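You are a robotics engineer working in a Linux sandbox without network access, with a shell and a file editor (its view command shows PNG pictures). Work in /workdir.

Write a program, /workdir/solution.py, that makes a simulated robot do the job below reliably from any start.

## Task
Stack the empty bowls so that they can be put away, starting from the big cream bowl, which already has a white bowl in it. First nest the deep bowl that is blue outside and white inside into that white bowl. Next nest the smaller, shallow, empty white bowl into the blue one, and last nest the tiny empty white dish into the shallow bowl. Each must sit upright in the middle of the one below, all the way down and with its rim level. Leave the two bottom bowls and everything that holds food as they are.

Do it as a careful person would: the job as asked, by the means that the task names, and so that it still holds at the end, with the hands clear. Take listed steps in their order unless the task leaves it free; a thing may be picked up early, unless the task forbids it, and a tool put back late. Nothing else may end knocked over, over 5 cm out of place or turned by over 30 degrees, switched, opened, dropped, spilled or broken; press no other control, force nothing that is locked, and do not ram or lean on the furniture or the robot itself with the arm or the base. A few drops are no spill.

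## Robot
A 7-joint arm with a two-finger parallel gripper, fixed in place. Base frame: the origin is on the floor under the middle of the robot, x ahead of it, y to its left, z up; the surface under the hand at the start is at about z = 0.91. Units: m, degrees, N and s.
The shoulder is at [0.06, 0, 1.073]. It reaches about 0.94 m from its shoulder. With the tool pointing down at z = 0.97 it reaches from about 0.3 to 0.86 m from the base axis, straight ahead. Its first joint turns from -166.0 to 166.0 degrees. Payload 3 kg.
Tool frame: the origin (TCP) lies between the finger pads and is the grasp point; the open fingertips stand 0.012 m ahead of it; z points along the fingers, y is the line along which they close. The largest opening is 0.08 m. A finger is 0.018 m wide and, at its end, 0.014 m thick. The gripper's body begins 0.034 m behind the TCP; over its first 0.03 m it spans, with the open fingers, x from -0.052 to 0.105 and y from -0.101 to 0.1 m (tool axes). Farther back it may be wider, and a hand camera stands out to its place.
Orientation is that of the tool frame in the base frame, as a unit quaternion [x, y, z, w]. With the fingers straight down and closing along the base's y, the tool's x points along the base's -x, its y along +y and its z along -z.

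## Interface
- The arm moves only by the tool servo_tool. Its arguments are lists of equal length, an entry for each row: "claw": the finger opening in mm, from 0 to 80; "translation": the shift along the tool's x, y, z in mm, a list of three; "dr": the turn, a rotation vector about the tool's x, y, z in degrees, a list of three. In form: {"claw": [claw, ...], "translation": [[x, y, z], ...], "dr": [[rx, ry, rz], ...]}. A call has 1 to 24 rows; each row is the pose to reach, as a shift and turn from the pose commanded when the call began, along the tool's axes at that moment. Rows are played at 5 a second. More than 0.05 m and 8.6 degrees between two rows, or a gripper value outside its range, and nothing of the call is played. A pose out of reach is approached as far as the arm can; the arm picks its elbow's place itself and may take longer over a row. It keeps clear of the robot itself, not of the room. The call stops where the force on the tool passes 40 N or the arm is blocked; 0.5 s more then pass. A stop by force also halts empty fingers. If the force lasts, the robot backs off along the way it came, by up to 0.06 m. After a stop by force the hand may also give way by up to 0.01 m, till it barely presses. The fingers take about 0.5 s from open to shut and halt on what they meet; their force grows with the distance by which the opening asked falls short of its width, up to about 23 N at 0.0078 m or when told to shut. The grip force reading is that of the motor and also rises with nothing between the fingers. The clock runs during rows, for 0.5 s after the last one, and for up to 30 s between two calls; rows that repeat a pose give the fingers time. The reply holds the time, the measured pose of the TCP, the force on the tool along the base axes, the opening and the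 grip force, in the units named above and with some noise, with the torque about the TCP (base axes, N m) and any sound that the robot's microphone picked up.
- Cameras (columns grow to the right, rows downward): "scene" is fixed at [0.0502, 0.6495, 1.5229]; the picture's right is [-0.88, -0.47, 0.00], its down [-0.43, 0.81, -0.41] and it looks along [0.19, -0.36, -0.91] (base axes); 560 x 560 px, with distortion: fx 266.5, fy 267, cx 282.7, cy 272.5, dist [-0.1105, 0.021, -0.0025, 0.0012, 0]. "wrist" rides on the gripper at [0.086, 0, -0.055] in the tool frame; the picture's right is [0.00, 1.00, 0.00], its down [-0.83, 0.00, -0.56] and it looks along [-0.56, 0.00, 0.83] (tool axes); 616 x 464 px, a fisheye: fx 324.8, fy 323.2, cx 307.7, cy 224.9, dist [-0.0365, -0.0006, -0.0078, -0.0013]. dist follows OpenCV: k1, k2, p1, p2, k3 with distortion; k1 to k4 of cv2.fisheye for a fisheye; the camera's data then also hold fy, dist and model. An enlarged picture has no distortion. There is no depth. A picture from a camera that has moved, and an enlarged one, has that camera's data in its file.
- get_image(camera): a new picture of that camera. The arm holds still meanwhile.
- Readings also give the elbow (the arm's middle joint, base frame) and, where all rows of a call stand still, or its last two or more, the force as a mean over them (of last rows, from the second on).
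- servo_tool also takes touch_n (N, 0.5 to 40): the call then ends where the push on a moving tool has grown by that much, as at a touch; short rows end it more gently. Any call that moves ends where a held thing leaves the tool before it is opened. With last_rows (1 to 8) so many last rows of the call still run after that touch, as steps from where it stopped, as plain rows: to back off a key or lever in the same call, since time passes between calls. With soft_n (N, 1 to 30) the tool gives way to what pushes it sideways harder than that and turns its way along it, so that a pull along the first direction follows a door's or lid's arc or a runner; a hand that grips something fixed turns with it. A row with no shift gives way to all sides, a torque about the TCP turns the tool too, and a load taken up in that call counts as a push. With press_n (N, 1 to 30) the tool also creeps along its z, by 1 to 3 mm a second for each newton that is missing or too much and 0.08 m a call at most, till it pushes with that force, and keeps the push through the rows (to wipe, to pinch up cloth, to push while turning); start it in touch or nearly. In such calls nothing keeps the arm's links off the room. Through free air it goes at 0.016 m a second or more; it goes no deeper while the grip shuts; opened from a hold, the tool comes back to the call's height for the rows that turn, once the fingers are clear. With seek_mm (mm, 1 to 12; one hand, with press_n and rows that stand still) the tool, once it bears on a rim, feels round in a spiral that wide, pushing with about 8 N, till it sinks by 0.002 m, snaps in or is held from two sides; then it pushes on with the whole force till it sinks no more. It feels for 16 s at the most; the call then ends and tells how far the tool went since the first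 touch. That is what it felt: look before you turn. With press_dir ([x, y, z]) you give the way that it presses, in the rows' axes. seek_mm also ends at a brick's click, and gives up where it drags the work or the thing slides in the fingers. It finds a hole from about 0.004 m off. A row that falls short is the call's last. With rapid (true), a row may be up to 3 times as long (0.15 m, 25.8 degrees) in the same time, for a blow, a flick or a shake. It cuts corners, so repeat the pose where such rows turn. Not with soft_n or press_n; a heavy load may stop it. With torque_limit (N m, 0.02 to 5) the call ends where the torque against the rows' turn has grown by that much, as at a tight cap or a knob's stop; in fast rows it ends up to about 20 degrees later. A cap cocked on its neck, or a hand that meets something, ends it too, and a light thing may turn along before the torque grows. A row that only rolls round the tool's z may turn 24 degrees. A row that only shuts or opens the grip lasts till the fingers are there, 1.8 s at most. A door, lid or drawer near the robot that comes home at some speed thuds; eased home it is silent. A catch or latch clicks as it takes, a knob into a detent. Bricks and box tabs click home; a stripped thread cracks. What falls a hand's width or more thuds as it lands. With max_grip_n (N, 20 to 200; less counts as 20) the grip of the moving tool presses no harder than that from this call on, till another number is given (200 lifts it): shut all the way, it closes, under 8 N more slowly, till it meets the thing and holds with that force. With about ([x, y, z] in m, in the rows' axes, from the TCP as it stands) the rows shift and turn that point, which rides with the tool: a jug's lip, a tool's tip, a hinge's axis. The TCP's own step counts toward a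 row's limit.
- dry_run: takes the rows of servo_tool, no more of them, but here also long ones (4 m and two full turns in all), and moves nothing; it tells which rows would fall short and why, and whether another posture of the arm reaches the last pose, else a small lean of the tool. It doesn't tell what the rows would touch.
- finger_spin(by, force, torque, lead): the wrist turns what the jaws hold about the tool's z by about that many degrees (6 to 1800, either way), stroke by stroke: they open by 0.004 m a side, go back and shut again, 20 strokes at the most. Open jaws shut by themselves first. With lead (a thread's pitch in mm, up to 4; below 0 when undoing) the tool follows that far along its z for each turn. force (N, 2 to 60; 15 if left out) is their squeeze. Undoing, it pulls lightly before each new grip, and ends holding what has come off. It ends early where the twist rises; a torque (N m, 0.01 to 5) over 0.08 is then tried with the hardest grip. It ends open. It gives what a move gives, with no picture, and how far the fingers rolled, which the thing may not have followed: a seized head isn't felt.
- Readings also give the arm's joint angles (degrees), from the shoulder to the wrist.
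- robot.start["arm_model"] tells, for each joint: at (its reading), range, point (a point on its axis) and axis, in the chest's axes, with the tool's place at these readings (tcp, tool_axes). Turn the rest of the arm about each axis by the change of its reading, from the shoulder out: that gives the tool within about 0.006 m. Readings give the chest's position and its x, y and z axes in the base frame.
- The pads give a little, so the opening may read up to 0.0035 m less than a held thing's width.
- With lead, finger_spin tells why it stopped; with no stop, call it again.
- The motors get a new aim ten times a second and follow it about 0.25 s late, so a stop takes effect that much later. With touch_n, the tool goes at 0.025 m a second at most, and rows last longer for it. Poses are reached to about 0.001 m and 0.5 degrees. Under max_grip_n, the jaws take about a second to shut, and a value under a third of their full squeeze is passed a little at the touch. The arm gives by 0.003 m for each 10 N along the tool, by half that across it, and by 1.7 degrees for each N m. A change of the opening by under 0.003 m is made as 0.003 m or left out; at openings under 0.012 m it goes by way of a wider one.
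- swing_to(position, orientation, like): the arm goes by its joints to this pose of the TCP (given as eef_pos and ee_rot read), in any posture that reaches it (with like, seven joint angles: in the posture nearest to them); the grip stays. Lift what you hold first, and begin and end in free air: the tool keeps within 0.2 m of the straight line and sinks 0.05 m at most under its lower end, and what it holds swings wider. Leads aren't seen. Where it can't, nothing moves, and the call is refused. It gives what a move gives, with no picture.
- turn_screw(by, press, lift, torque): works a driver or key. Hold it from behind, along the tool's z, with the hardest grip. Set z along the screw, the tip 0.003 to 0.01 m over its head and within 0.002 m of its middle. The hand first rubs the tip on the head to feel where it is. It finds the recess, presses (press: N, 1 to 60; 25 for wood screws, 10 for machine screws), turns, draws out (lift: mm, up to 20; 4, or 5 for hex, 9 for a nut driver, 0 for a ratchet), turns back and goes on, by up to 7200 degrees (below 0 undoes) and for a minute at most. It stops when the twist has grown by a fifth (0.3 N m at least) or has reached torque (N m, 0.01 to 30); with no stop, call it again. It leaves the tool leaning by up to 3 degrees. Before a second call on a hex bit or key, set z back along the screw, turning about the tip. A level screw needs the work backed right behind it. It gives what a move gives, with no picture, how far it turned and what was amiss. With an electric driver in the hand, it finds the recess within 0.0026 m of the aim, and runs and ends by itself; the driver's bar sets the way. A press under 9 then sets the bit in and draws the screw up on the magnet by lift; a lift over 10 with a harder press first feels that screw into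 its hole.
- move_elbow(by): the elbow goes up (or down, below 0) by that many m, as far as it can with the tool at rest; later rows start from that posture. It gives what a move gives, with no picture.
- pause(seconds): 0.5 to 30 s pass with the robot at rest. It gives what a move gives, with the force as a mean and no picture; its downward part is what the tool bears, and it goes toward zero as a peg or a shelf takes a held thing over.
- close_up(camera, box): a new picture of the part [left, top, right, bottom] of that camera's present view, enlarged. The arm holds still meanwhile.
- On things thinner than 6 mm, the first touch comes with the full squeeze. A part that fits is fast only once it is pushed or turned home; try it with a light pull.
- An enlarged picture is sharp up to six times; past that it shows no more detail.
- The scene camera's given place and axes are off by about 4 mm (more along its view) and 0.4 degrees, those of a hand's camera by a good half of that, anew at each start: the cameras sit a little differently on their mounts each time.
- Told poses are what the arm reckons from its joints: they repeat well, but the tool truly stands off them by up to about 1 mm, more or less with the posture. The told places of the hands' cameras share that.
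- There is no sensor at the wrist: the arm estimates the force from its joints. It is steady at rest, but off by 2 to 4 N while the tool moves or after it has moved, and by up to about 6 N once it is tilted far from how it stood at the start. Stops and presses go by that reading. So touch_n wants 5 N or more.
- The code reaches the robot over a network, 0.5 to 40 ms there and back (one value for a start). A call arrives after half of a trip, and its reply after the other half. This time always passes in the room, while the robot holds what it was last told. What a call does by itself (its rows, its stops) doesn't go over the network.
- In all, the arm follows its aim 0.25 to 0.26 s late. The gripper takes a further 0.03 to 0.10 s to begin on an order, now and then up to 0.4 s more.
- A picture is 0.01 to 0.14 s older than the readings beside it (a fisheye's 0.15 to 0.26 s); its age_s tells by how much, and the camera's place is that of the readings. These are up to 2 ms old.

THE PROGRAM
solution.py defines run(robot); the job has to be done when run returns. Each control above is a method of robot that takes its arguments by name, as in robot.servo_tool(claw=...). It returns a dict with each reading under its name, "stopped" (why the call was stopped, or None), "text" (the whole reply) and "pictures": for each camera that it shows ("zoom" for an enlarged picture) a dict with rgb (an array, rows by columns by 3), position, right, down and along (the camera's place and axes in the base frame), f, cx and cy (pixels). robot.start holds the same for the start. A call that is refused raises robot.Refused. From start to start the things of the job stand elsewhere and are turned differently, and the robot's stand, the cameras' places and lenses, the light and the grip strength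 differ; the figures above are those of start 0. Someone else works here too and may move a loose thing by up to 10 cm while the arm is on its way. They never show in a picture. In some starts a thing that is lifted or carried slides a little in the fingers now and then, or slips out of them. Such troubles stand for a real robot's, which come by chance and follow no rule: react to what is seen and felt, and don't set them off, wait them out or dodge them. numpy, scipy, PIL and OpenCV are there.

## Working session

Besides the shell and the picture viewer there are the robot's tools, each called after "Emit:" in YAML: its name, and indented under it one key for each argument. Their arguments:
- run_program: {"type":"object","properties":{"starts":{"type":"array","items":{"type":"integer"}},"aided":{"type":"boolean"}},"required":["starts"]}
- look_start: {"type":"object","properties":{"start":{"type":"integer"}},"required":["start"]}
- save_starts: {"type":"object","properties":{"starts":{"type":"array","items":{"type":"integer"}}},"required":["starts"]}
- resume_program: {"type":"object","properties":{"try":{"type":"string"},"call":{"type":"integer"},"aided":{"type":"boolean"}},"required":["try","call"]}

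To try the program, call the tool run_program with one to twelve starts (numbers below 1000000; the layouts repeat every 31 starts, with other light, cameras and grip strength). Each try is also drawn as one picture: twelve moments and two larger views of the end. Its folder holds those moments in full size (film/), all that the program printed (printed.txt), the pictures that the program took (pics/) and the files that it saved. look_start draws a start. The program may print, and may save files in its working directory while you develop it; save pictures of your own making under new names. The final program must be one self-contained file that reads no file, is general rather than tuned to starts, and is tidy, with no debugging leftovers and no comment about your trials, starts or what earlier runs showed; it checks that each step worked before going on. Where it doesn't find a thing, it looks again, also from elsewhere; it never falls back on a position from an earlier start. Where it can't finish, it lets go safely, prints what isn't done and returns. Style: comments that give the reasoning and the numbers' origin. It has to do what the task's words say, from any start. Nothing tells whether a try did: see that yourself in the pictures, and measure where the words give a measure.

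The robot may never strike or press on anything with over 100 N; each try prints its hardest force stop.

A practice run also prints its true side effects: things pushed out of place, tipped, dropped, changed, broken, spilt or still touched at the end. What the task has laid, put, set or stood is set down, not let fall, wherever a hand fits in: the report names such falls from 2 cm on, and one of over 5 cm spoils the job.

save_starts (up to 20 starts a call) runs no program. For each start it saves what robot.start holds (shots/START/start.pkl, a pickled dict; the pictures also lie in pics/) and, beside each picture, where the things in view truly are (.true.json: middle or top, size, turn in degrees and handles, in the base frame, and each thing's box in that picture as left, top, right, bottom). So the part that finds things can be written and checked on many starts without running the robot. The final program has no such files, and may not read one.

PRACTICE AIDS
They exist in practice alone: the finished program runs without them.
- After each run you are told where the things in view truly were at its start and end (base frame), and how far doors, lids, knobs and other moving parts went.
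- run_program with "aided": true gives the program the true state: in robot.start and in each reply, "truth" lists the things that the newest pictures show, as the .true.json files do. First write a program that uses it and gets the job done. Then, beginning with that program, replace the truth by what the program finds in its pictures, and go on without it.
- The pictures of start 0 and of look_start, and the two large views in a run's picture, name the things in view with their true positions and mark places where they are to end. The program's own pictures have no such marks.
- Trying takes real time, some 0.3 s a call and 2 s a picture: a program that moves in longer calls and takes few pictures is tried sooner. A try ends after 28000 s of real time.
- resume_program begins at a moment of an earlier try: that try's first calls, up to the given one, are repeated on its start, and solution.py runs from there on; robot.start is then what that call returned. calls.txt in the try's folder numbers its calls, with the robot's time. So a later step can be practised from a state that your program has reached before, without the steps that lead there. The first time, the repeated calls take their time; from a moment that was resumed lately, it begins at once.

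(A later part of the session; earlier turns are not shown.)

Emit:
run_program:
  starts: [5000,5001,5002,5003,5004,5005,5006,5007,5008,5009,5010,5011]

```text
start 5000: the program ran to its end; ended at 252 s after 171 calls; force stops 0; side effects: none; picture: runs/033_start5000/film.png
truly, at the start (base frame, m): cereal bowl middle [0.061, 0.498, 0.944], turned 51.0 degrees; rice bowl top [0.311, 0.382, 0.926], turned -45.0 degrees; small white bowl middle [0.1, 0.711, 0.931], turned -45.0 degrees; rice bowl top [0.061, 0.498, 0.918], turned 51.0 degrees; sauce dish middle [0.243, 0.602, 0.923], turned 22.0 degrees; white bowl top [0.1, 0.711, 0.916], turned -45.0 degrees; serving bowl middle [0.311, 0.382, 0.96], turned -45.0 degrees; cereal bowl middle [0.311, 0.382, 0.952], turned -45.0 degrees; lid middle [0.522, 0.327, 1.093], turned -45.0 degrees; soy sauce bottle middle [0.522, 0.327, 1.004], turned -45.0 degrees; goji berry dish middle [0.364, 0.682, 0.928], turned -45.0 degrees
truly, at the end (base frame, m): cereal bowl middle [0.313, 0.384, 0.977], turned 29.0 degrees; rice bowl top [0.311, 0.382, 0.926], turned -45.0 degrees; small white bowl middle [0.313, 0.384, 0.971], turned -75.0 degrees; rice bowl top [0.313, 0.384, 0.951], turned 29.0 degrees; sauce dish middle [0.314, 0.384, 0.969], turned 26.0 degrees; white bowl top [0.313, 0.384, 0.957], turned -75.0 degrees; lid middle [0.522, 0.327, 1.093], turned -45.0 degrees; serving bowl middle [0.311, 0.382, 0.96], turned -45.0 degrees; cereal bowl middle [0.311, 0.382, 0.952], turned -45.0 degrees; soy sauce bottle middle [0.522, 0.327, 1.004], turned -45.0 degrees; dial middle [0.615, 0.375, 0.958], turned to 0.0 degrees (shut 0.0, open 355.0); goji berry dish middle [0.364, 0.682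, 0.928], turned -45.0 degrees; kitchen timer middle [0.615, 0.375, 0.927], turned -35.0 degrees
truly, parts that move: dial turns from 0 (shut) to 355 (open) degrees: 0 at the start, 0 to 0 on the way, 0 at the end; kitchen scale tare button slides from 0 (shut) to 2 (open) mm: -0 at the start, -0 to -0 on the way, -0 at the end; cutlery drawer slides from 0 (shut) to 420 (open) mm: 0 at the start, 0 to 0 on the way, 0 at the end
Done: all three bowls are nested.

start 5001: the program ran to its end; ended at 352 s after 231 calls; force stops 0; side effects: none; picture: runs/033_start5001/film.png
truly, at the start (base frame, m): cereal bowl middle [0.021, 0.485, 0.944], turned -56.0 degrees; rice bowl top [0.346, 0.347, 0.926], turned -45.0 degrees; small white bowl middle [0.135, 0.675, 0.931], turned -45.0 degrees; rice bowl top [0.021, 0.485, 0.918], turned -56.0 degrees; sauce dish middle [0.254, 0.584, 0.923], turned 95.0 degrees; white bowl top [0.135, 0.675, 0.916], turned -45.0 degrees; peeled chestnut middle [-0.111, 0.672, 0.963], turned -159.0 degrees; peeled chestnut middle [-0.087, 0.675, 0.952], turned -143.0 degrees; peeled chestnut middle [-0.123, 0.694, 0.973], turned 136.0 degrees; lid middle [-0.01, 0.81, 1.163], turned -42.0 degrees; peeled chestnut middle [-0.09, 0.701, 0.966], turned -50.0 degrees; peeled chestnut middle [-0.135, 0.663, 0.944], turned 141.0 degrees; peeled chestnut middle [-0.105, 0.67, 0.94], turned -28.0 degrees; peeled chestnut middle [-0.067, 0.706, 0.962], turned -152.0 degrees; peeled chestnut middle [-0.112, 0.719, 0.973], turned -144.0 degrees; peeled chestnut middle [-0.146, 0.71, 0.973], turned 82.0 degrees
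truly, at the end (base frame, m): cereal bowl middle [0.349, 0.349, 0.977], turned -71.0 degrees; rice bowl top [0.346, 0.347, 0.926], turned -45.0 degrees; small white bowl middle [0.349, 0.349, 0.972], turned -79.0 degrees; rice bowl top [0.349, 0.349, 0.951], turned -71.0 degrees; sauce dish middle [0.349, 0.349, 0.969], turned 82.0 degrees; white bowl top [0.348, 0.349, 0.957], turned -79.0 degrees; lid middle [0.557, 0.292, 1.093], turned -45.0 degrees; serving bowl middle [0.346, 0.347, 0.96], turned -45.0 degrees; cereal bowl middle [0.346, 0.347, 0.952], turned -45.0 degrees; soy sauce bottle middle [0.557, 0.292, 1.004], turned -45.0 degrees; dial middle [0.65, 0.34, 0.958], turned to 0.0 degrees (shut 0.0, open 355.0); goji berry dish middle [0.399, 0.647, 0.928], turned -45.0 degrees; kitchen timer middle [0.65, 0.34, 0.927], turned -35.0 degrees
truly, parts that move: dial turns from 0 (shut) to 355 (open) degrees: 0 at the start, 0 to 0 on the way, 0 at the end; kitchen scale tare button slides from 0 (shut) to 2 (open) mm: -0 at the start, -0 to -0 on the way, -0 at the end; front right burner knob turns from 0 (shut) to 270 (open) degrees: 180 at the start, 180 to 180 on the way, 180 at the end; cutlery drawer slides from 0 (shut) to 420 (open) mm: 0 at the start, 0 to 0 on the way, 0 at the end
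Done: all three bowls are nested.

start 5002: the program ran to its end; ended at 286 s after 193 calls; force stops 0; side effects: none; picture: runs/033_start5002/film.png
truly, at the start (base frame, m): cereal bowl middle [0.023, 0.561, 0.944], turned -15.0 degrees; rice bowl top [0.346, 0.417, 0.926], turned -45.0 degrees; small white bowl middle [0.135, 0.746, 0.931], turned -45.0 degrees; rice bowl top [0.023, 0.561, 0.918], turned -15.0 degrees; sauce dish middle [0.285, 0.647, 0.923], turned -79.0 degrees; white bowl top [0.135, 0.746, 0.916], turned -45.0 degrees; lid middle [0.557, 0.362, 1.093], turned -45.0 degrees; soy sauce bottle middle [0.557, 0.362, 1.004], turned -45.0 degrees; serving bowl middle [0.346, 0.417, 0.96], turned -45.0 degrees; cereal bowl middle [0.346, 0.417, 0.952], turned -45.0 degrees; dial middle [0.651, 0.41, 0.958], turned to 0.0 degrees (shut 0.0, open 355.0); kitchen timer middle [0.651, 0.41, 0.927], turned -35.0 degrees; kitchen scale tare button middle [0.735, 0.176, 0.929], slid to -0.0 (shut 0.0, open 0.002)
truly, at the end (base frame, m): cereal bowl middle [0.348, 0.415, 0.977], turned -55.0 degrees; rice bowl top [0.346, 0.417, 0.926], turned -45.0 degrees; small white bowl middle [0.348, 0.415, 0.971], turned -78.0 degrees; rice bowl top [0.348, 0.415, 0.951], turned -55.0 degrees; sauce dish middle [0.348, 0.416, 0.969], turned -65.0 degrees; white bowl top [0.348, 0.415, 0.957], turned -78.0 degrees; lid middle [0.557, 0.362, 1.093], turned -45.0 degrees; serving bowl middle [0.346, 0.417, 0.96], turned -45.0 degrees; cereal bowl middle [0.346, 0.417, 0.952], turned -45.0 degrees; soy sauce bottle middle [0.557, 0.362, 1.004], turned -45.0 degrees; dial middle [0.651, 0.41, 0.958], turned to 0.0 degrees (shut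 0.0, open 355.0); goji berry dish middle [0.4, 0.718, 0.928], turned -45.0 degrees; kitchen timer middle [0.651, 0.41, 0.927], turned -35.0 degrees
truly, parts that move: dial turns from 0 (shut) to 355 (open) degrees: 0 at the start, 0 to 0 on the way, 0 at the end; kitchen scale tare button slides from 0 (shut) to 2 (open) mm: -0 at the start, -0 to -0 on the way, -0 at the end; front right burner knob turns from 0 (shut) to 270 (open) degrees: 180 at the start, 180 to 180 on the way, 180 at the end
Done: all three bowls are nested.

start 5003: the program ran to its end; ended at 256 s after 171 calls; force stops 0; side effects: none; picture: runs/033_start5003/film.png
truly, at the start (base frame, m): cereal bowl middle [0.025, 0.509, 0.944], turned -105.0 degrees; rice bowl top [0.311, 0.382, 0.926], turned -45.0 degrees; small white bowl middle [0.1, 0.711, 0.931], turned -45.0 degrees; rice bowl top [0.025, 0.509, 0.918], turned -105.0 degrees; sauce dish middle [0.212, 0.646, 0.923], turned -141.0 degrees; white bowl top [0.1, 0.711, 0.916], turned -45.0 degrees; lid middle [0.522, 0.327, 1.093], turned -45.0 degrees; serving bowl middle [0.311, 0.382, 0.96], turned -45.0 degrees; cereal bowl middle [0.311, 0.382, 0.952], turned -45.0 degrees; soy sauce bottle middle [0.522, 0.327, 1.004], turned -45.0 degrees
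truly, at the end (base frame, m): cereal bowl middle [0.309, 0.382, 0.977], turned -124.0 degrees; rice bowl top [0.311, 0.382, 0.926], turned -45.0 degrees; small white bowl middle [0.309, 0.383, 0.972], turned -75.0 degrees; rice bowl top [0.309, 0.382, 0.951], turned -124.0 degrees; sauce dish middle [0.312, 0.381, 0.97], turned -170.0 degrees; white bowl top [0.31, 0.383, 0.957], turned -75.0 degrees; lid middle [0.522, 0.327, 1.093], turned -45.0 degrees; serving bowl middle [0.311, 0.382, 0.96], turned -45.0 degrees; cereal bowl middle [0.311, 0.382, 0.952], turned -45.0 degrees; soy sauce bottle middle [0.522, 0.327, 1.004], turned -45.0 degrees; dial middle [0.615, 0.375, 0.958], turned to 0.0 degrees (shut 0.0, open 355.0); goji berry dish middle [0.364, 0.682, 0.928], turned -45.0 degrees; kitchen timer middle [0.615, 0.375, 0.927], turned -35.0 degrees
truly, parts that move: dial turns from 0 (shut) to 355 (open) degrees: 0 at the start, 0 to 0 on the way, 0 at the end; kitchen scale tare button slides from 0 (shut) to 2 (open) mm: -0 at the start, -0 to -0 on the way, -0 at the end; cutlery drawer slides from 0 (shut) to 420 (open) mm: 0 at the start, 0 to 0 on the way, 0 at the end
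Done: all three bowls are nested.

start 5004: the program ran to its end; ended at 255 s after 171 calls; force stops 0; side effects: none; picture: runs/033_start5004/film.png
truly, at the start (base frame, m): cereal bowl middle [0.044, 0.505, 0.944], turned -20.0 degrees; rice bowl top [0.311, 0.382, 0.926], turned -45.0 degrees; small white bowl middle [0.1, 0.711, 0.931], turned -45.0 degrees; rice bowl top [0.044, 0.505, 0.918], turned -20.0 degrees; sauce dish middle [0.251, 0.63, 0.923], turned -173.0 degrees; white bowl top [0.1, 0.711, 0.916], turned -45.0 degrees; serving bowl middle [0.311, 0.382, 0.96], turned -45.0 degrees; cereal bowl middle [0.311, 0.382, 0.952], turned -45.0 degrees; lid middle [0.522, 0.327, 1.093], turned -45.0 degrees; lid middle [-0.045, 0.846, 1.163], turned -42.0 degrees; goji berry dish middle [0.364, 0.682, 0.928], turned -45.0 degrees
truly, at the end (base frame, m): cereal bowl middle [0.313, 0.382, 0.977], turned -44.0 degrees; rice bowl top [0.311, 0.382, 0.926], turned -45.0 degrees; small white bowl middle [0.313, 0.382, 0.972], turned -76.0 degrees; rice bowl top [0.313, 0.382, 0.951], turned -44.0 degrees; sauce dish middle [0.313, 0.382, 0.969], turned -159.0 degrees; white bowl top [0.313, 0.382, 0.957], turned -76.0 degrees; lid middle [0.522, 0.327, 1.093], turned -45.0 degrees; serving bowl middle [0.311, 0.382, 0.96], turned -45.0 degrees; cereal bowl middle [0.311, 0.382, 0.952], turned -45.0 degrees; soy sauce bottle middle [0.522, 0.327, 1.004], turned -45.0 degrees; dial middle [0.615, 0.375, 0.958], turned to 0.0 degrees (shut 0.0, open 355.0); goji berry dish middle [0.364, 0.682, 0.928], turned -45.0 degrees; kitchen timer middle [0.615, 0.375, 0.927], turned -35.0 degrees
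truly, parts that move: dial turns from 0 (shut) to 355 (open) degrees: 0 at the start, 0 to 0 on the way, 0 at the end; kitchen scale tare button slides from 0 (shut) to 2 (open) mm: -0 at the start, -0 to -0 on the way, -0 at the end; cutlery drawer slides from 0 (shut) to 420 (open) mm: 0 at the start, 0 to 0 on the way, 0 at the end
Done: all three bowls are nested.

start 5005: the program ran to its end; ended at 281 s after 182 calls; force stops 0; side effects: none; picture: runs/033_start5005/film.png
truly, at the start (base frame, m): cereal bowl middle [0.052, 0.455, 0.944], turned 41.0 degrees; rice bowl top [0.311, 0.382, 0.926], turned -45.0 degrees; small white bowl middle [0.1, 0.711, 0.931], turned -45.0 degrees; rice bowl top [0.052, 0.455, 0.918], turned 41.0 degrees; sauce dish middle [0.203, 0.63, 0.923], turned 21.0 degrees; white bowl top [0.1, 0.711, 0.916], turned -45.0 degrees; spring onion piece middle [-0.378, 0.523, 0.954], turned 22.0 degrees; spring onion piece middle [-0.393, 0.523, 0.955], turned 28.0 degrees; ginger slice middle [-0.411, 0.508, 0.952], turned -45.0 degrees; garlic clove middle [-0.433, 0.495, 0.954], turned -114.0 degrees; spring onion piece middle [-0.412, 0.529, 0.956], turned -164.0 degrees; clay pot middle [-0.424, 0.566, 0.993], turned -45.0 degrees; front right burner knob middle [-0.283, 0.442, 0.866], turned to 180.0 degrees (shut 0.0, open 270.0); spring onion piece middle [-0.465, 0.507, 0.959], turned 140.0 degrees; ginger slice middle [-0.478, 0.493, 0.963], turned -56.0 degrees; spring onion piece middle [-0.402, 0.57, 0.953], turned 148.0 degrees
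truly, at the end (base frame, m): cereal bowl middle [0.315, 0.384, 0.977], turned 35.0 degrees; rice bowl top [0.311, 0.382, 0.926], turned -44.0 degrees; small white bowl middle [0.315, 0.384, 0.972], turned -74.0 degrees; rice bowl top [0.315, 0.384, 0.951], turned 35.0 degrees; sauce dish middle [0.315, 0.384, 0.97], turned 20.0 degrees; white bowl top [0.315, 0.384, 0.957], turned -74.0 degrees; lid middle [0.522, 0.327, 1.093], turned -45.0 degrees; serving bowl middle [0.311, 0.382, 0.96], turned -45.0 degrees; cereal bowl middle [0.311, 0.382, 0.952], turned -44.0 degrees; soy sauce bottle middle [0.522, 0.327, 1.004], turned -45.0 degrees; dial middle [0.615, 0.375, 0.958], turned to 0.0 degrees (shut 0.0, open 355.0); goji berry dish middle [0.364, 0.682, 0.928], turned -45.0 degrees; kitchen timer middle [0.615, 0.375, 0.927], turned -35.0 degrees
truly, parts that move: front right burner knob turns from 0 (shut) to 270 (open) degrees: 180 at the start, 180 to 180 on the way, 180 at the end; dial turns from 0 (shut) to 355 (open) degrees: 0 at the start, 0 to 0 on the way, 0 at the end; kitchen scale tare button slides from 0 (shut) to 2 (open) mm: -0 at the start, -0 to -0 on the way, -0 at the end; cutlery drawer slides from 0 (shut) to 420 (open) mm: 0 at the start, 0 to 0 on the way, 0 at the end
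Done: all three bowls are nested.

start 5006: the program ran to its end; ended at 289 s after 193 calls; force stops 0; side effects: none; picture: runs/033_start5006/film.png
truly, at the start (base frame, m): cereal bowl middle [0.082, 0.549, 0.944], turned 19.0 degrees; rice bowl top [0.382, 0.382, 0.926], turned -45.0 degrees; small white bowl middle [0.17, 0.711, 0.931], turned -45.0 degrees; rice bowl top [0.082, 0.549, 0.918], turned 19.0 degrees; sauce dish middle [0.278, 0.608, 0.923], turned -146.0 degrees; white bowl top [0.17, 0.711, 0.916], turned -45.0 degrees; spring onion piece middle [-0.307, 0.523, 0.954], turned 22.0 degrees; spring onion piece middle [-0.322, 0.523, 0.955], turned 28.0 degrees; ginger slice middle [-0.34, 0.508, 0.952], turned -45.0 degrees; spring onion piece middle [-0.342, 0.529, 0.956], turned -164.0 degrees; clay pot middle [-0.354, 0.566, 0.993], turned -45.0 degrees; front right burner knob middle [-0.213, 0.442, 0.866], turned to 180.0 degrees (shut 0.0, open 270.0); garlic clove middle [-0.362, 0.495, 0.954], turned -114.0 degrees; spring onion piece middle [-0.332, 0.57, 0.953], turned 148.0 degrees; peeled chestnut middle [-0.076, 0.707, 0.963], turned -159.0 degrees; ginger slice middle [-0.31, 0.622, 0.953], turned -47.0 degrees
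truly, at the end (base frame, m): cereal bowl middle [0.383, 0.379, 0.977], turned -40.0 degrees; rice bowl top [0.382, 0.382, 0.926], turned -45.0 degrees; small white bowl middle [0.383, 0.379, 0.971], turned -76.0 degrees; rice bowl top [0.383, 0.379, 0.951], turned -40.0 degrees; sauce dish middle [0.382, 0.379, 0.969], turned -57.0 degrees; white bowl top [0.383, 0.379, 0.957], turned -76.0 degrees; lid middle [0.592, 0.327, 1.093], turned -45.0 degrees; serving bowl middle [0.382, 0.382, 0.96], turned -45.0 degrees; cereal bowl middle [0.382, 0.382, 0.952], turned -45.0 degrees; soy sauce bottle middle [0.592, 0.327, 1.004], turned -45.0 degrees; dial middle [0.686, 0.375, 0.958], turned to 0.0 degrees (shut 0.0, open 355.0); goji berry dish middle [0.435, 0.683, 0.928], turned -45.0 degrees; kitchen timer middle [0.686, 0.375, 0.927], turned -35.0 degrees
truly, parts that move: front right burner knob turns from 0 (shut) to 270 (open) degrees: 180 at the start, 180 to 180 on the way, 180 at the end; dial turns from 0 (shut) to 355 (open) degrees: 0 at the start, 0 to 0 on the way, 0 at the end
Done: all three bowls are nested.

start 5007: the program ran to its end; ended at 289 s after 193 calls; force stops 0; side effects: none; picture: runs/033_start5007/film.png
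truly, at the start (base frame, m): cereal bowl middle [0.125, 0.435, 0.944], turned -135.0 degrees; rice bowl top [0.382, 0.382, 0.926], turned -45.0 degrees; small white bowl middle [0.17, 0.711, 0.931], turned -45.0 degrees; rice bowl top [0.125, 0.435, 0.918], turned -135.0 degrees; sauce dish middle [0.273, 0.602, 0.923], turned 143.0 degrees; white bowl top [0.17, 0.711, 0.916], turned -45.0 degrees; serving bowl middle [0.382, 0.382, 0.96], turned -45.0 degrees; cereal bowl middle [0.382, 0.382, 0.952], turned -45.0 degrees
truly, at the end (base frame, m): cereal bowl middle [0.383, 0.382, 0.977], turned 160.0 degrees; rice bowl top [0.382, 0.382, 0.926], turned -45.0 degrees; small white bowl middle [0.383, 0.381, 0.971], turned -76.0 degrees; rice bowl top [0.383, 0.382, 0.951], turned 160.0 degrees; sauce dish middle [0.383, 0.379, 0.969], turned -130.0 degrees; white bowl top [0.383, 0.381, 0.957], turned -76.0 degrees; lid middle [0.592, 0.327, 1.093], turned -45.0 degrees; serving bowl middle [0.382, 0.382, 0.96], turned -45.0 degrees; cereal bowl middle [0.382, 0.382, 0.952], turned -45.0 degrees; soy sauce bottle middle [0.592, 0.327, 1.004], turned -45.0 degrees; dial middle [0.686, 0.375, 0.958], turned to 0.0 degrees (shut 0.0, open 355.0); goji berry dish middle [0.435, 0.683, 0.928], turned -45.0 degrees; kitchen timer middle [0.686, 0.375, 0.927], turned -35.0 degrees
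truly, parts that move: dial turns from 0 (shut) to 355 (open) degrees: 0 at the start, 0 to 0 on the way, 0 at the end; front right burner knob turns from 0 (shut) to 270 (open) degrees: 180 at the start, 180 to 180 on the way, 180 at the end
Done: all three bowls are nested.

start 5008: the program ran to its end; ended at 265 s after 171 calls; force stops 0; side effects: none; picture: runs/033_start5008/film.png
truly, at the start (base frame, m): cereal bowl middle [0.076, 0.499, 0.944], turned -145.0 degrees; rice bowl top [0.311, 0.382, 0.926], turned -45.0 degrees; small white bowl middle [0.1, 0.711, 0.931], turned -45.0 degrees; rice bowl top [0.076, 0.499, 0.918], turned -145.0 degrees; sauce dish middle [0.436, 0.542, 0.923], turned -97.0 degrees; white bowl top [0.1, 0.711, 0.916], turned -45.0 degrees; serving bowl middle [0.311, 0.382, 0.96], turned -45.0 degrees; cereal bowl middle [0.311, 0.382, 0.952], turned -45.0 degrees; goji berry dish middle [0.364, 0.682, 0.928], turned -45.0 degrees; lid middle [0.522, 0.327, 1.093], turned -45.0 degrees; star anise middle [0.189, 0.794, 0.923], turned -26.0 degrees; star anise middle [0.174, 0.804, 0.93], turned -12.0 degrees; star anise middle [0.167, 0.795, 0.921], turned -45.0 degrees; spice bowl middle [0.179, 0.815, 0.93], turned -45.0 degrees; soy sauce bottle middle [0.522, 0.327, 1.004], turned -45.0 degrees; cinnamon stick middle [0.196, 0.826, 0.924], turned -64.0 degrees
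truly, at the end (base frame, m): cereal bowl middle [0.312, 0.384, 0.977], turned 156.0 degrees; rice bowl top [0.311, 0.382, 0.926], turned -45.0 degrees; small white bowl middle [0.312, 0.384, 0.972], turned -75.0 degrees; rice bowl top [0.312, 0.384, 0.951], turned 156.0 degrees; sauce dish middle [0.314, 0.383, 0.97], turned -179.0 degrees; white bowl top [0.312, 0.384, 0.957], turned -75.0 degrees; serving bowl middle [0.311, 0.382, 0.96], turned -45.0 degrees; cereal bowl middle [0.311, 0.382, 0.952], turned -45.0 degrees; lid middle [0.522, 0.327, 1.093], turned -45.0 degrees; soy sauce bottle middle [0.522, 0.327, 1.004], turned -45.0 degrees; goji berry dish middle [0.364, 0.682, 0.928], turned -45.0 degrees; dial middle [0.615, 0.375, 0.958], turned to 0.0 degrees (shut 0.0, open 355.0); kitchen timer middle [0.615, 0.375, 0.927], turned -35.0 degrees
truly, parts that move: dial turns from 0 (shut) to 355 (open) degrees: 0 at the start, 0 to 0 on the way, 0 at the end; kitchen scale tare button slides from 0 (shut) to 2 (open) mm: -0 at the start, -0 to -0 on the way, -0 at the end; cutlery drawer slides from 0 (shut) to 420 (open) mm: 0 at the start, 0 to 0 on the way, 0 at the end
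Done: all three bowls are nested.

start 5009: the program ran to its end; ended at 317 s after 206 calls; force stops 0; side effects: none; picture: runs/033_start5009/film.png
truly, at the start (base frame, m): cereal bowl middle [0.053, 0.465, 0.944], turned 158.0 degrees; rice bowl top [0.311, 0.382, 0.926], turned -45.0 degrees; small white bowl middle [0.099, 0.711, 0.931], turned -45.0 degrees; rice bowl top [0.053, 0.465, 0.918], turned 158.0 degrees; sauce dish middle [0.189, 0.605, 0.923], turned -37.0 degrees; white bowl top [0.099, 0.711, 0.916], turned -45.0 degrees; spring onion piece middle [-0.378, 0.523, 0.954], turned 22.0 degrees; spring onion piece middle [-0.393, 0.523, 0.955], turned 28.0 degrees; ginger slice middle [-0.411, 0.508, 0.952], turned -45.0 degrees; garlic clove middle [-0.433, 0.495, 0.954], turned -114.0 degrees; spring onion piece middle [-0.412, 0.529, 0.956], turned -164.0 degrees; clay pot middle [-0.424, 0.566, 0.993], turned -45.0 degrees; front right burner knob middle [-0.284, 0.442, 0.866], turned to 180.0 degrees (shut 0.0, open 270.0); spring onion piece middle [-0.403, 0.57, 0.953], turned 148.0 degrees; spring onion piece middle [-0.465, 0.507, 0.959], turned 140.0 degrees; ginger slice middle [-0.478, 0.493, 0.963], turned -56.0 degrees
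truly, at the end (base frame, m): cereal bowl middle [0.309, 0.38, 0.977], turned 141.0 degrees; rice bowl top [0.311, 0.382, 0.926], turned -45.0 degrees; small white bowl middle [0.31, 0.38, 0.971], turned -75.0 degrees; rice bowl top [0.309, 0.38, 0.951], turned 141.0 degrees; sauce dish middle [0.311, 0.377, 0.969], turned -134.0 degrees; white bowl top [0.31, 0.38, 0.957], turned -75.0 degrees; serving bowl middle [0.311, 0.382, 0.96], turned -45.0 degrees; cereal bowl middle [0.311, 0.382, 0.952], turned -45.0 degrees; lid middle [0.522, 0.327, 1.093], turned -45.0 degrees; soy sauce bottle middle [0.522, 0.327, 1.004], turned -45.0 degrees; goji berry dish middle [0.364, 0.683, 0.928], turned -45.0 degrees; dial middle [0.615, 0.375, 0.958], turned to 0.0 degrees (shut 0.0, open 355.0); kitchen timer middle [0.615, 0.375, 0.927], turned -35.0 degrees
truly, parts that move: front right burner knob turns from 0 (shut) to 270 (open) degrees: 180 at the start, 180 to 180 on the way, 180 at the end; dial turns from 0 (shut) to 355 (open) degrees: 0 at the start, 0 to 0 on the way, 0 at the end; kitchen scale tare button slides from 0 (shut) to 2 (open) mm: -0 at the start, -0 to -0 on the way, -0 at the end; cutlery drawer slides from 0 (shut) to 420 (open) mm: 0 at the start, 0 to 0 on the way, 0 at the end
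Done: all three bowls are nested.

start 5010: the program ran to its end; ended at 287 s after 194 calls; force stops 0; side effects: none; picture: runs/033_start5010/film.png
truly, at the start (base frame, m): cereal bowl middle [0.093, 0.46, 0.944], turned 151.0 degrees; rice bowl top [0.346, 0.346, 0.926], turned -45.0 degrees; small white bowl middle [0.135, 0.675, 0.931], turned -45.0 degrees; rice bowl top [0.093, 0.46, 0.918], turned 151.0 degrees; sauce dish middle [0.255, 0.57, 0.923], turned -176.0 degrees; white bowl top [0.135, 0.675, 0.916], turned -45.0 degrees; peeled chestnut middle [-0.111, 0.672, 0.963], turned -159.0 degrees; peeled chestnut middle [-0.087, 0.676, 0.952], turned -143.0 degrees; peeled chestnut middle [-0.123, 0.694, 0.973], turned 136.0 degrees; peeled chestnut middle [-0.105, 0.67, 0.94], turned -28.0 degrees; peeled chestnut middle [-0.089, 0.701, 0.966], turned -50.0 degrees; peeled chestnut middle [-0.135, 0.663, 0.944], turned 141.0 degrees; peeled chestnut middle [-0.067, 0.706, 0.962], turned -152.0 degrees; lid middle [-0.01, 0.81, 1.163], turned -42.0 degrees; peeled chestnut middle [-0.075, 0.7, 0.944], turned 19.0 degrees; peeled chestnut middle [-0.129, 0.694, 0.952], turned 141.0 degrees
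truly, at the end (base frame, m): cereal bowl middle [0.348, 0.344, 0.977], turned 130.0 degrees; rice bowl top [0.346, 0.346, 0.926], turned -45.0 degrees; small white bowl middle [0.349, 0.344, 0.972], turned -78.0 degrees; rice bowl top [0.348, 0.344, 0.951], turned 130.0 degrees; sauce dish middle [0.349, 0.343, 0.97], turned -87.0 degrees; white bowl top [0.349, 0.344, 0.957], turned -78.0 degrees; lid middle [0.557, 0.291, 1.093], turned -45.0 degrees; serving bowl middle [0.346, 0.346, 0.96], turned -45.0 degrees; cereal bowl middle [0.346, 0.346, 0.952], turned -45.0 degrees; soy sauce bottle middle [0.557, 0.291, 1.004], turned -45.0 degrees; dial middle [0.651, 0.339, 0.958], turned to 0.0 degrees (shut 0.0, open 355.0); goji berry dish middle [0.4, 0.647, 0.928], turned -45.0 degrees; kitchen timer middle [0.651, 0.339, 0.927], turned -35.0 degrees
truly, parts that move: dial turns from 0 (shut) to 355 (open) degrees: 0 at the start, 0 to 0 on the way, 0 at the end; kitchen scale tare button slides from 0 (shut) to 2 (open) mm: -0 at the start, -0 to -0 on the way, -0 at the end; front right burner knob turns from 0 (shut) to 270 (open) degrees: 180 at the start, 180 to 180 on the way, 180 at the end; cutlery drawer slides from 0 (shut) to 420 (open) mm: 0 at the start, 0 to 0 on the way, 0 at the end
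Done: all three bowls are nested.

start 5011: the program ran to its end; ended at 264 s after 171 calls; force stops 0; side effects: none; picture: runs/033_start5011/film.png
truly, at the start (base frame, m): cereal bowl middle [0.133, 0.467, 0.944], turned -144.0 degrees; rice bowl top [0.382, 0.382, 0.926], turned -45.0 degrees; small white bowl middle [0.17, 0.711, 0.931], turned -45.0 degrees; rice bowl top [0.133, 0.467, 0.918], turned -144.0 degrees; sauce dish middle [0.3, 0.607, 0.923], turned 38.0 degrees; white bowl top [0.17, 0.711, 0.916], turned -45.0 degrees; serving bowl middle [0.382, 0.382, 0.96], turned -45.0 degrees; cereal bowl middle [0.382, 0.382, 0.952], turned -45.0 degrees
truly, at the end (base frame, m): cereal bowl middle [0.384, 0.384, 0.977], turned -141.0 degrees; rice bowl top [0.382, 0.382, 0.926], turned -44.0 degrees; small white bowl middle [0.384, 0.384, 0.971], turned -76.0 degrees; rice bowl top [0.384, 0.384, 0.951], turned -141.0 degrees; sauce dish middle [0.384, 0.382, 0.969], turned 131.0 degrees; white bowl top [0.384, 0.384, 0.957], turned -76.0 degrees; lid middle [0.592, 0.327, 1.093], turned -45.0 degrees; serving bowl middle [0.382, 0.382, 0.96], turned -45.0 degrees; cereal bowl middle [0.382, 0.382, 0.952], turned -44.0 degrees; soy sauce bottle middle [0.592, 0.327, 1.004], turned -45.0 degrees; dial middle [0.686, 0.375, 0.958], turned to 0.0 degrees (shut 0.0, open 355.0); goji berry dish middle [0.435, 0.683, 0.928], turned -45.0 degrees; kitchen timer middle [0.686, 0.375, 0.927], turned -35.0 degrees
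truly, parts that move: dial turns from 0 (shut) to 355 (open) degrees: 0 at the start, 0 to 0 on the way, 0 at the end; cutlery drawer slides from 0 (shut) to 420 (open) mm: 0 at the start, 0 to 0 on the way, 0 at the end
Done: all three bowls are nested.
```

View /workdir/runs/033_start5005/film.png

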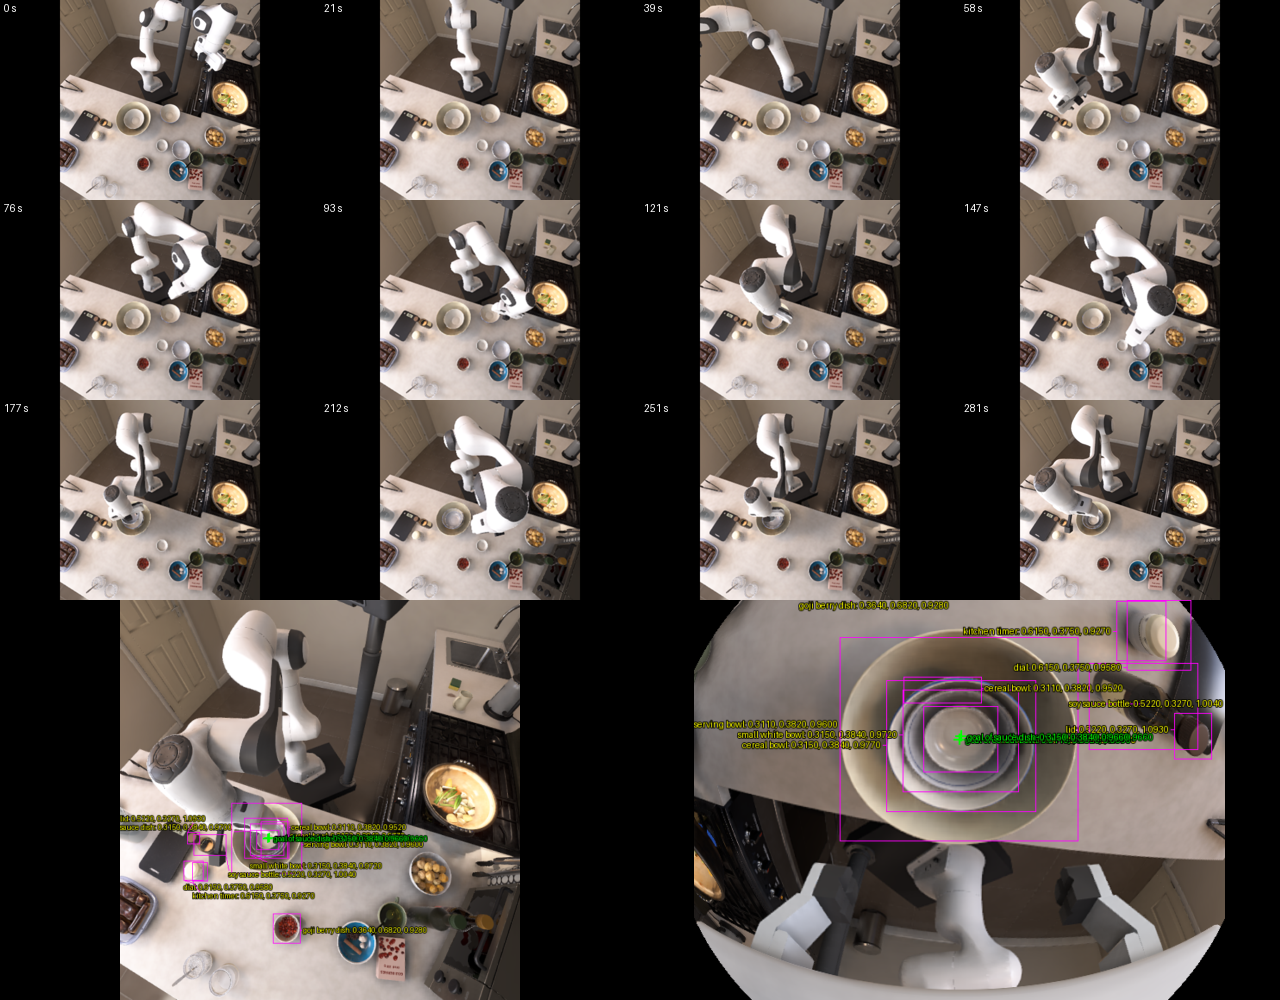

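```bash
cd /workdir; for d in runs/031_start* runs/032_start*; do echo "== $d"; grep -E "inspect_base|choose_yaw blue|stack_shift blue|let_go blue|misfit blue|FINAL|pick blue" $d/notes.txt | cut -c1-200; done | head -120
```

```text
== runs/031_start2205
  45.5 #12 inspect_base white [0.343, 0.414, 0.99] -> Rim([0.347, 0.418, 0.985],0.1) [0.3466, 0.4178, 0.985] tilt 0.1 err [0.6, 0.8, 0.0] true tilt 0 mount [-0.7  1.5  4.4] [ 0.04 -0.09 -0.04]
  61.1 #15 misfit blue Rim([0.041, 0.54, 0.978],0.0) -> 65.73 
  61.1 #15 choose_yaw blue Rim([0.041, 0.54, 0.978],0.0) .. 30 -> 181.98 
  77.6 #17 pick blue Rim([0.041, 0.54, 0.978],0.0) -> False w 30.4 tcp [0.0456, 0.4349, 1.0753]
  91.5 #20 misfit blue Rim([0.014, 0.628, 0.978],0.0) -> 78.65 
  91.5 #20 choose_yaw blue Rim([0.014, 0.628, 0.978],0.0) .. 30 -> 64.18 
 111.0 #22 pick blue Rim([0.014, 0.628, 0.978],0.0) -> True w 4.6 tcp [-0.0514, 0.659, 0.9713]
 115.0 #22 choose_yaw blue Rim([0.347, 0.418, 1.011],0.0) .. 0.00 -> 55.55 
 121.0 #23 stack_shift blue -> [0.0, 0.0, 0.0] held [0.3469, 0.4174, 1.1013] tilt 0.5 err [-0.1, 0.8, 3.3] true tilt 1 w 4.6
 129.2 #23 let_go blue -> None w 15.6 tcp [0.2754, 0.4665, 1.0549]
 145.6 #26 misfit blue Rim([0.347, 0.418, 1.011],0.5) -> 0.19 
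 221.0 #35 misfit blue Rim([0.348, 0.419, 1.011],0.6) -> 0.36 
 296.0 #44 misfit blue Rim([0.348, 0.419, 1.011],0.7) -> 0.38 
 296.0 FINAL ('blue', [1.0, 1.0, 25.0], 0) ('sh', [0.0, 0.0, -6.0], 0) ('dish', [1.0, 0.0, -2.0], 0)
== runs/032_start10
  42.6 #12 inspect_base white [0.346, 0.348, 0.985] -> Rim([0.347, 0.347, 0.985],0.1) [0.3468, 0.3466, 0.985] tilt 0.1 err [0.8, 0.6, -0.0] true tilt 0 mount [ 0.9  2.1 -2.1] [ 0.23  0.03 -0.  ]
  57.4 #15 misfit blue Rim([0.021, 0.485, 0.978],0.0) -> 70.73 
  57.4 #15 choose_yaw blue Rim([0.021, 0.485, 0.978],0.0) .. 30 -> 194.58 
  77.8 #17 pick blue Rim([0.021, 0.485, 0.978],0.0) -> True w 4.7 tcp [0.0383, 0.4156, 0.9722]
  81.9 #17 choose_yaw blue Rim([0.347, 0.347, 1.011],0.0) .. 90.00 -> 140.40 
  86.9 #18 stack_shift blue -> [0.0, 0.0, 0.0] held [0.3466, 0.3457, 1.1033] tilt 0.2 err [0.6, 0.8, 1.3] true tilt 0 w 4.7
  95.5 #18 let_go blue -> None w 15.6 tcp [0.2915, 0.2798, 1.0523]
 112.8 #21 misfit blue Rim([0.347, 0.347, 1.011],0.4) -> 0.16 
 185.5 #30 misfit blue Rim([0.347, 0.347, 1.011],0.5) -> 0.17 
 258.4 #39 misfit blue Rim([0.347, 0.347, 1.011],0.5) -> 0.20 
 258.4 FINAL ('blue', [1.0, 1.0, 25.0], 0) ('sh', [-1.0, 0.0, -5.0], 1) ('dish', [0.0, 0.0, -2.0], 1)
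== runs/032_start1022
  45.7 #12 inspect_base white [0.31, 0.381, 0.991] -> Rim([0.311, 0.381, 0.985],0.1) [0.3115, 0.3813, 0.985] tilt 0.1 err [0.5, -0.7, 0.0] true tilt 0 mount [-1.   1.3  3.8] [-0.06  0.09  0.09]
  60.8 #15 misfit blue Rim([0.016, 0.55, 0.978],0.0) -> 68.05 
  60.8 #15 choose_yaw blue Rim([0.016, 0.55, 0.978],0.0) .. 30 -> 194.55 
  77.1 #17 pick blue Rim([0.016, 0.55, 0.978],0.0) -> False w 29.8 tcp [0.0418, 0.4485, 1.0757]
  90.0 #20 misfit blue Rim([-0.011, 0.621, 0.978],0.0) -> 80.26 
  90.0 #20 choose_yaw blue Rim([-0.011, 0.621, 0.978],0.0) .. 30 -> 106.49 
 108.6 #22 pick blue Rim([-0.011, 0.621, 0.978],0.0) -> True w 3.2 tcp [-0.0791, 0.6015, 0.9715]
 112.7 #22 choose_yaw blue Rim([0.311, 0.381, 1.011],0.0) .. 3.45 -> 56.59 
 118.5 #23 stack_shift blue -> [0.0, 0.0, 0.0] held [0.3112, 0.3814, 1.1041] tilt 0.2 err [1.4, 0.3, -0.9] true tilt 1 w 3.2
 127.1 #23 let_go blue -> None w 16.2 tcp [0.2383, 0.429, 1.052]
 143.9 #26 misfit blue Rim([0.31, 0.38, 1.011],0.4) -> 0.35 
 218.0 #35 misfit blue Rim([0.311, 0.38, 1.011],0.3) -> 0.29 
 293.7 #44 misfit blue Rim([0.311, 0.38, 1.011],0.4) -> 0.27 
 293.7 FINAL ('blue', [-1.0, -1.0, 25.0], 0) ('sh', [0.0, -1.0, -5.0], 1) ('dish', [1.0, 0.0, -2.0], 1)
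== runs/032_start20
  44.7 #12 inspect_base white [0.385, 0.381, 0.99] -> Rim([0.383, 0.381, 0.985],0.1) [0.383, 0.3809, 0.985] tilt 0.1 err [1.0, -1.1, -0.0] true tilt 0 mount [2.4 2.3 0.5] [0.04 0.13 0.02]
  59.9 #15 misfit blue Rim([0.135, 0.466, 0.978],0.0) -> 52.52 
  59.9 #15 choose_yaw blue Rim([0.135, 0.466, 0.978],0.0) .. 30 -> 90.90 
  78.3 #17 pick blue Rim([0.135, 0.466, 0.978],0.0) -> True w 4.1 tcp [0.0634, 0.467, 0.9716]
  82.3 #17 choose_yaw blue Rim([0.383, 0.381, 1.011],0.0) .. 1.25 -> 29.70 
  87.5 #18 stack_shift blue -> [0.0, 0.0, 0.0] held [0.383, 0.3819, 1.1038] tilt 0.2 err [2.1, -0.2, 0.9] true tilt 0 w 4.1
  95.9 #18 let_go blue -> None w 16.3 tcp [0.34, 0.4564, 1.0518]
 112.0 #21 misfit blue Rim([0.382, 0.381, 1.011],0.4) -> 0.28 
 187.8 #30 misfit blue Rim([0.382, 0.38, 1.011],0.4) -> 0.26 
 260.2 #39 misfit blue Rim([0.382, 0.38, 1.011],0.5) -> 0.25 
 260.2 FINAL ('blue', [-1.0, -1.0, 25.0], 0) ('sh', [0.0, 0.0, -5.0], 0) ('dish', [0.0, 0.0, -2.0], 0)
== runs/032_start21
  43.2 #12 inspect_base white [0.309, 0.387, 0.988] -> Rim([0.311, 0.382, 0.985],0.1) [0.3109, 0.382, 0.985] tilt 0.1 err [-0.0, 0.0, -0.0] true tilt 0 mount [ 2.2 -0.6 -2.6] [ 0.31  0.07 -0.02]
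  58.8 #15 misfit blue Rim([0.007, 0.511, 0.978],0.0) -> 66.10 
  58.8 #15 choose_yaw blue Rim([0.007, 0.511, 0.978],0.0) .. 30 -> 185.97 
  74.8 #17 pick blue Rim([0.007, 0.511, 0.978],0.0) -> False w 30.2 tcp [0.0176, 0.406, 1.0762]
  88.6 #20 misfit blue Rim([0.065, 0.472, 0.978],0.0) -> 52.28 
  88.6 #20 choose_yaw blue Rim([0.065, 0.472, 0.978],0.0) .. 30 -> 149.35 
 107.6 #22 pick blue Rim([0.065, 0.472, 0.978],0.0) -> True w 3.1 tcp [0.0286, 0.4104, 0.9716]
 111.6 #22 choose_yaw blue Rim([0.311, 0.382, 1.011],0.0) .. 54.91 -> 106.70 
 115.8 #23 stack_shift blue -> [0.0, 0.0, 0.0] held [0.3112, 0.3808, 1.1019] tilt 0.4 err [0.0, 1.0, -0.1] true tilt 1 w 3.1
 124.0 #23 let_go blue -> None w 16.2 tcp [0.2277, 0.357, 1.0516]
 141.4 #26 misfit blue Rim([0.311, 0.381, 1.011],0.6) -> 0.24 
 213.8 #35 misfit blue Rim([0.311, 0.381, 1.011],0.6) -> 0.24 
 289.4 #44 misfit blue Rim([0.311, 0.381, 1.011],0.6) -> 0.24 
 289.4 FINAL ('blue', [1.0, -1.0, 25.0], 0) ('sh', [0.0, 0.0, -6.0], 0) ('dish', [0.0, 1.0, -2.0], 0)
== runs/032_start23
  43.6 #12 inspect_base white [0.493, 0.099, 0.987] -> Rim([0.492, 0.099, 0.985],0.1) [0.4915, 0.099, 0.985] tilt 0.1 err [1.5, -1.0, 0.0] true tilt 0 mount [0.9 0.6 2.4] [-0.04  0.1   0.04]
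  58.8 #15 misfit blue Rim([0.359, 0.483, 0.978],0.0) -> 81.31 
  58.8 #15 choose_yaw blue Rim([0.359, 0.483, 0.978],0.0) .. 30 -> 158.28 
  79.0 #17 pick blue Rim([0.359, 0.483, 0.978],0.0) -> True w 3.6 tcp [0.3311, 0.4169, 0.9718]
  83.1 #17 choose_yaw blue Rim([0.492, 0.099, 1.011],0.0) .. 90.00 -> 102.92 
  88.8 #18 stack_shift blue -> [0.0, 0.0, 0.0] held [0.4911, 0.0989, 1.1043] tilt 0.1 err [1.2, 3.9, 1.3] true tilt 1 w 3.6
  97.5 #18 let_go blue -> None w 16.5 tcp [0.4072, 0.0797, 1.0522]
 114.9 #21 misfit blue Rim([0.492, 0.095, 1.01],0.7) -> 0.77 
 186.6 #30 misfit blue Rim([0.492, 0.095, 1.01],0.7) -> 0.81 
 259.6 #39 misfit blue Rim([0.492, 0.095, 1.01],0.7) -> 0.81 
 259.6 FINAL ('blue', [1.0, -3.0, 25.0], 0) ('sh', [0.0, 0.0, -6.0], 0) ('dish', [0.0, -1.0, -2.0], 0)
== runs/032_start24
  44.5 #12 inspect_base white [0.345, 0.418, 0.987] -> Rim([0.347, 0.417, 0.985],0.1) [0.3474, 0.4175, 0.985] tilt 0.1 err [1.4, 0.5, 0.0] true tilt 0 mount [1.2 0.6 1.1] [ 0.2  -0.09 -0.09]
  59.8 #15 misfit blue Rim([0.114, 0.521, 0.978],0.0) -> 51.12 
  59.8 #15 choose_yaw blue Rim([0.114, 0.521, 0.978],0.0) .. 30 -> 54.13 
  79.4 #17 pick blue Rim([0.114, 0.521, 0.978],0.0) -> True w 4.6 tcp [0.0559, 0.5628, 0.9716]
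  83.5 #17 choose_yaw blue Rim([0.347, 0.417, 1.011],0.0) .. 0.00 -> 25.46 
  88.3 #18 stack_shift blue -> [0.0, 0.0, 0.0] held [0.3468, 0.4166, 1.1033] tilt 0.3 err [0.9, -0.5, 0.3] true tilt 0 w 4.6
  97.1 #18 let_go blue -> None w 15.6 tcp [0.3104, 0.4957, 1.0515]
 113.5 #21 misfit blue Rim([0.347, 0.418, 1.011],0.5) -> 0.19 
 189.4 #30 misfit blue Rim([0.347, 0.418, 1.011],0.6) -> 0.22 
 264.9 #39 misfit blue Rim([0.347, 0.418, 1.011],0.5) -> 0.21 
 264.9 FINAL ('blue', [0.0, 1.0, 25.0], 0) ('sh', [0.0, 0.0, -5.0], 0) ('dish', [1.0, 1.0, -2.0], 0)
== runs/032_start2422
  66.3 #12 inspect_base white [0.344, 0.418, 0.989] -> Rim([0.347, 0.417, 0.985],0.0) [0.3467, 0.4171, 0.985] tilt 0.0 err [0.8, 0.1, 0.0] true tilt 0 mount [-0.6  0.1  1.7] [ 0.1  -0.03 -0.  ]
  81.3 #15 misfit blue Rim([0.041, 0.539, 0.978],0.0) -> 65.78 
  81.3 #15 choose_yaw blue Rim([0.041, 0.539, 0.978],0.0) .. 30 -> 161.98 
 100.0 #17 pick blue Rim([0.041, 0.539, 0.978],0.0) -> True w 4.3 tcp [0.0193, 0.4715, 0.9716]
 104.0 #17 choose_yaw blue Rim([0.347, 0.417, 1.011],0.0) .. 66.93 -> 125.49 
 108.9 #18 stack_shift blue -> [0.0, 0.0, 0.0] held [0.3468, 0.4174, 1.1046] tilt 0.4 err [1.9, -1.3, 0.6] true tilt 1 w 4.3
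 117.3 #18 let_go blue -> None w 16.3 tcp [0.276, 0.3668, 1.0517]
 135.3 #21 misfit blue Rim([0.345, 0.417, 1.01],0.4) -> 0.29 
 204.7 #30 misfit blue Rim([0.346, 0.417, 1.01],0.5) -> 0.19 
 279.4 #39 misfit blue Rim([0.346, 0.417, 1.01],0.5) -> 0.20 
 279.4 FINAL ('blue', [0.0, 1.0, 25.0], 0) ('sh', [0.0, -1.0, -6.0], 1) ('dish', [0.0, 1.0, -2.0], 1)
== runs/032_start25
  44.8 #12 inspect_base white [0.346, 0.351, 0.984] -> Rim([0.347, 0.346, 0.985],0.1) [0.3468, 0.346, 0.9849] tilt 0.1 err [0.8, -0.1, -0.1] true tilt 0 mount [ 1.7  1.  -5.6] [0.2  0.09 0.01]
  59.7 #15 misfit blue Rim([0.014, 0.519, 0.978],0.0) -> 75.01 
  59.7 #15 choose_yaw blue Rim([0.014, 0.519, 0.978],0.0) .. 30 -> 195.05 
  75.9 #17 pick blue Rim([0.014, 0.519, 0.978],0.0) -> False w 29.9 tcp [0.0412, 0.4173, 1.0765]
  90.4 #20 misfit blue Rim([0.089, 0.484, 0.978],0.0) -> 58.45 
  90.4 #20 choose_yaw blue Rim([0.089, 0.484, 0.978],0.0) .. 30 -> 166.53 
 110.2 #22 pick blue Rim([0.089, 0.484, 0.978],0.0) -> True w 3.4 tcp [0.0729, 0.4149, 0.9718]
 114.3 #22 choose_yaw blue Rim([0.347, 0.346, 1.011],0.0) .. 78.17 -> 130.34 
 118.9 #23 stack_shift blue -> [0.0, 0.0, 0.0] held [0.347, 0.3464, 1.1037] tilt 0.3 err [2.0, -1.4, 0.7] true tilt 1 w 3.4
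 127.5 #23 let_go blue -> None w 16.3 tcp [0.2809, 0.2898, 1.0515]
 145.4 #26 misfit blue Rim([0.344, 0.347, 1.01],0.4) -> 0.57 
 216.4 #35 misfit blue Rim([0.344, 0.347, 1.01],0.3) -> 0.62 
 296.8 #44 misfit blue Rim([0.344, 0.347, 1.01],0.3) -> 0.62 
 296.8 FINAL ('blue', [-2.0, 1.0, 25.0], 0) ('sh', [0.0, 0.0, -5.0], 0) ('dish', [0.0, -2.0, -2.0], 0)
```

```bash
cd /workdir && ls runs/033_start5001; head -5 runs/033_start5001/calls.txt | cut -c1-300; for s in 5001 5002 5005 5006 5007 5009 5010; do echo == $s; grep -n -i -E "left the tool|slip|refus|thud" runs/033_start$s/calls.txt | cut -c1-200; done; awk '{print $1,$2,$3,$4,$5,$6}' runs/033_start5001/calls.txt | sed -n 50,140p | cut -c1-100 | head -30
```

```text
calls.txt
film
film.png
pics
printed.txt
solution.py
1 2.9 s swing_to
2 4.7 s swing_to
3 5.8 s pause
4 5.8 s get_image
5 7.5 s swing_to
== 5001
== 5002
== 5005
== 5006
== 5007
== 5009
== 5010
50 62.5 s swing_to  
51 64.6 s servo_tool  
52 65.6 s pause  
53 65.7 s get_image  
54 66.8 s servo_tool  
55 69.4 s servo_tool  
56 72.9 s servo_tool  
57 73.9 s pause  
58 73.9 s get_image  
59 75.8 s servo_tool  
60 77.0 s servo_tool  
61 79.0 s servo_tool  
62 80.3 s servo_tool  
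63 84.0 s swing_to  
64 85.0 s pause  
65 85.0 s get_image  
66 86.8 s swing_to  
67 87.8 s pause  
68 87.9 s get_image  
69 88.9 s swing_to  
70 90.0 s pause  
71 90.0 s get_image  
72 90.8 s dry_run  
73 93.3 s swing_to  
74 95.5 s servo_tool  
75 96.5 s pause  
76 96.5 s get_image  
77 97.6 s servo_tool  
78 102.2 s servo_tool  
79 103.3 s servo_tool  
```

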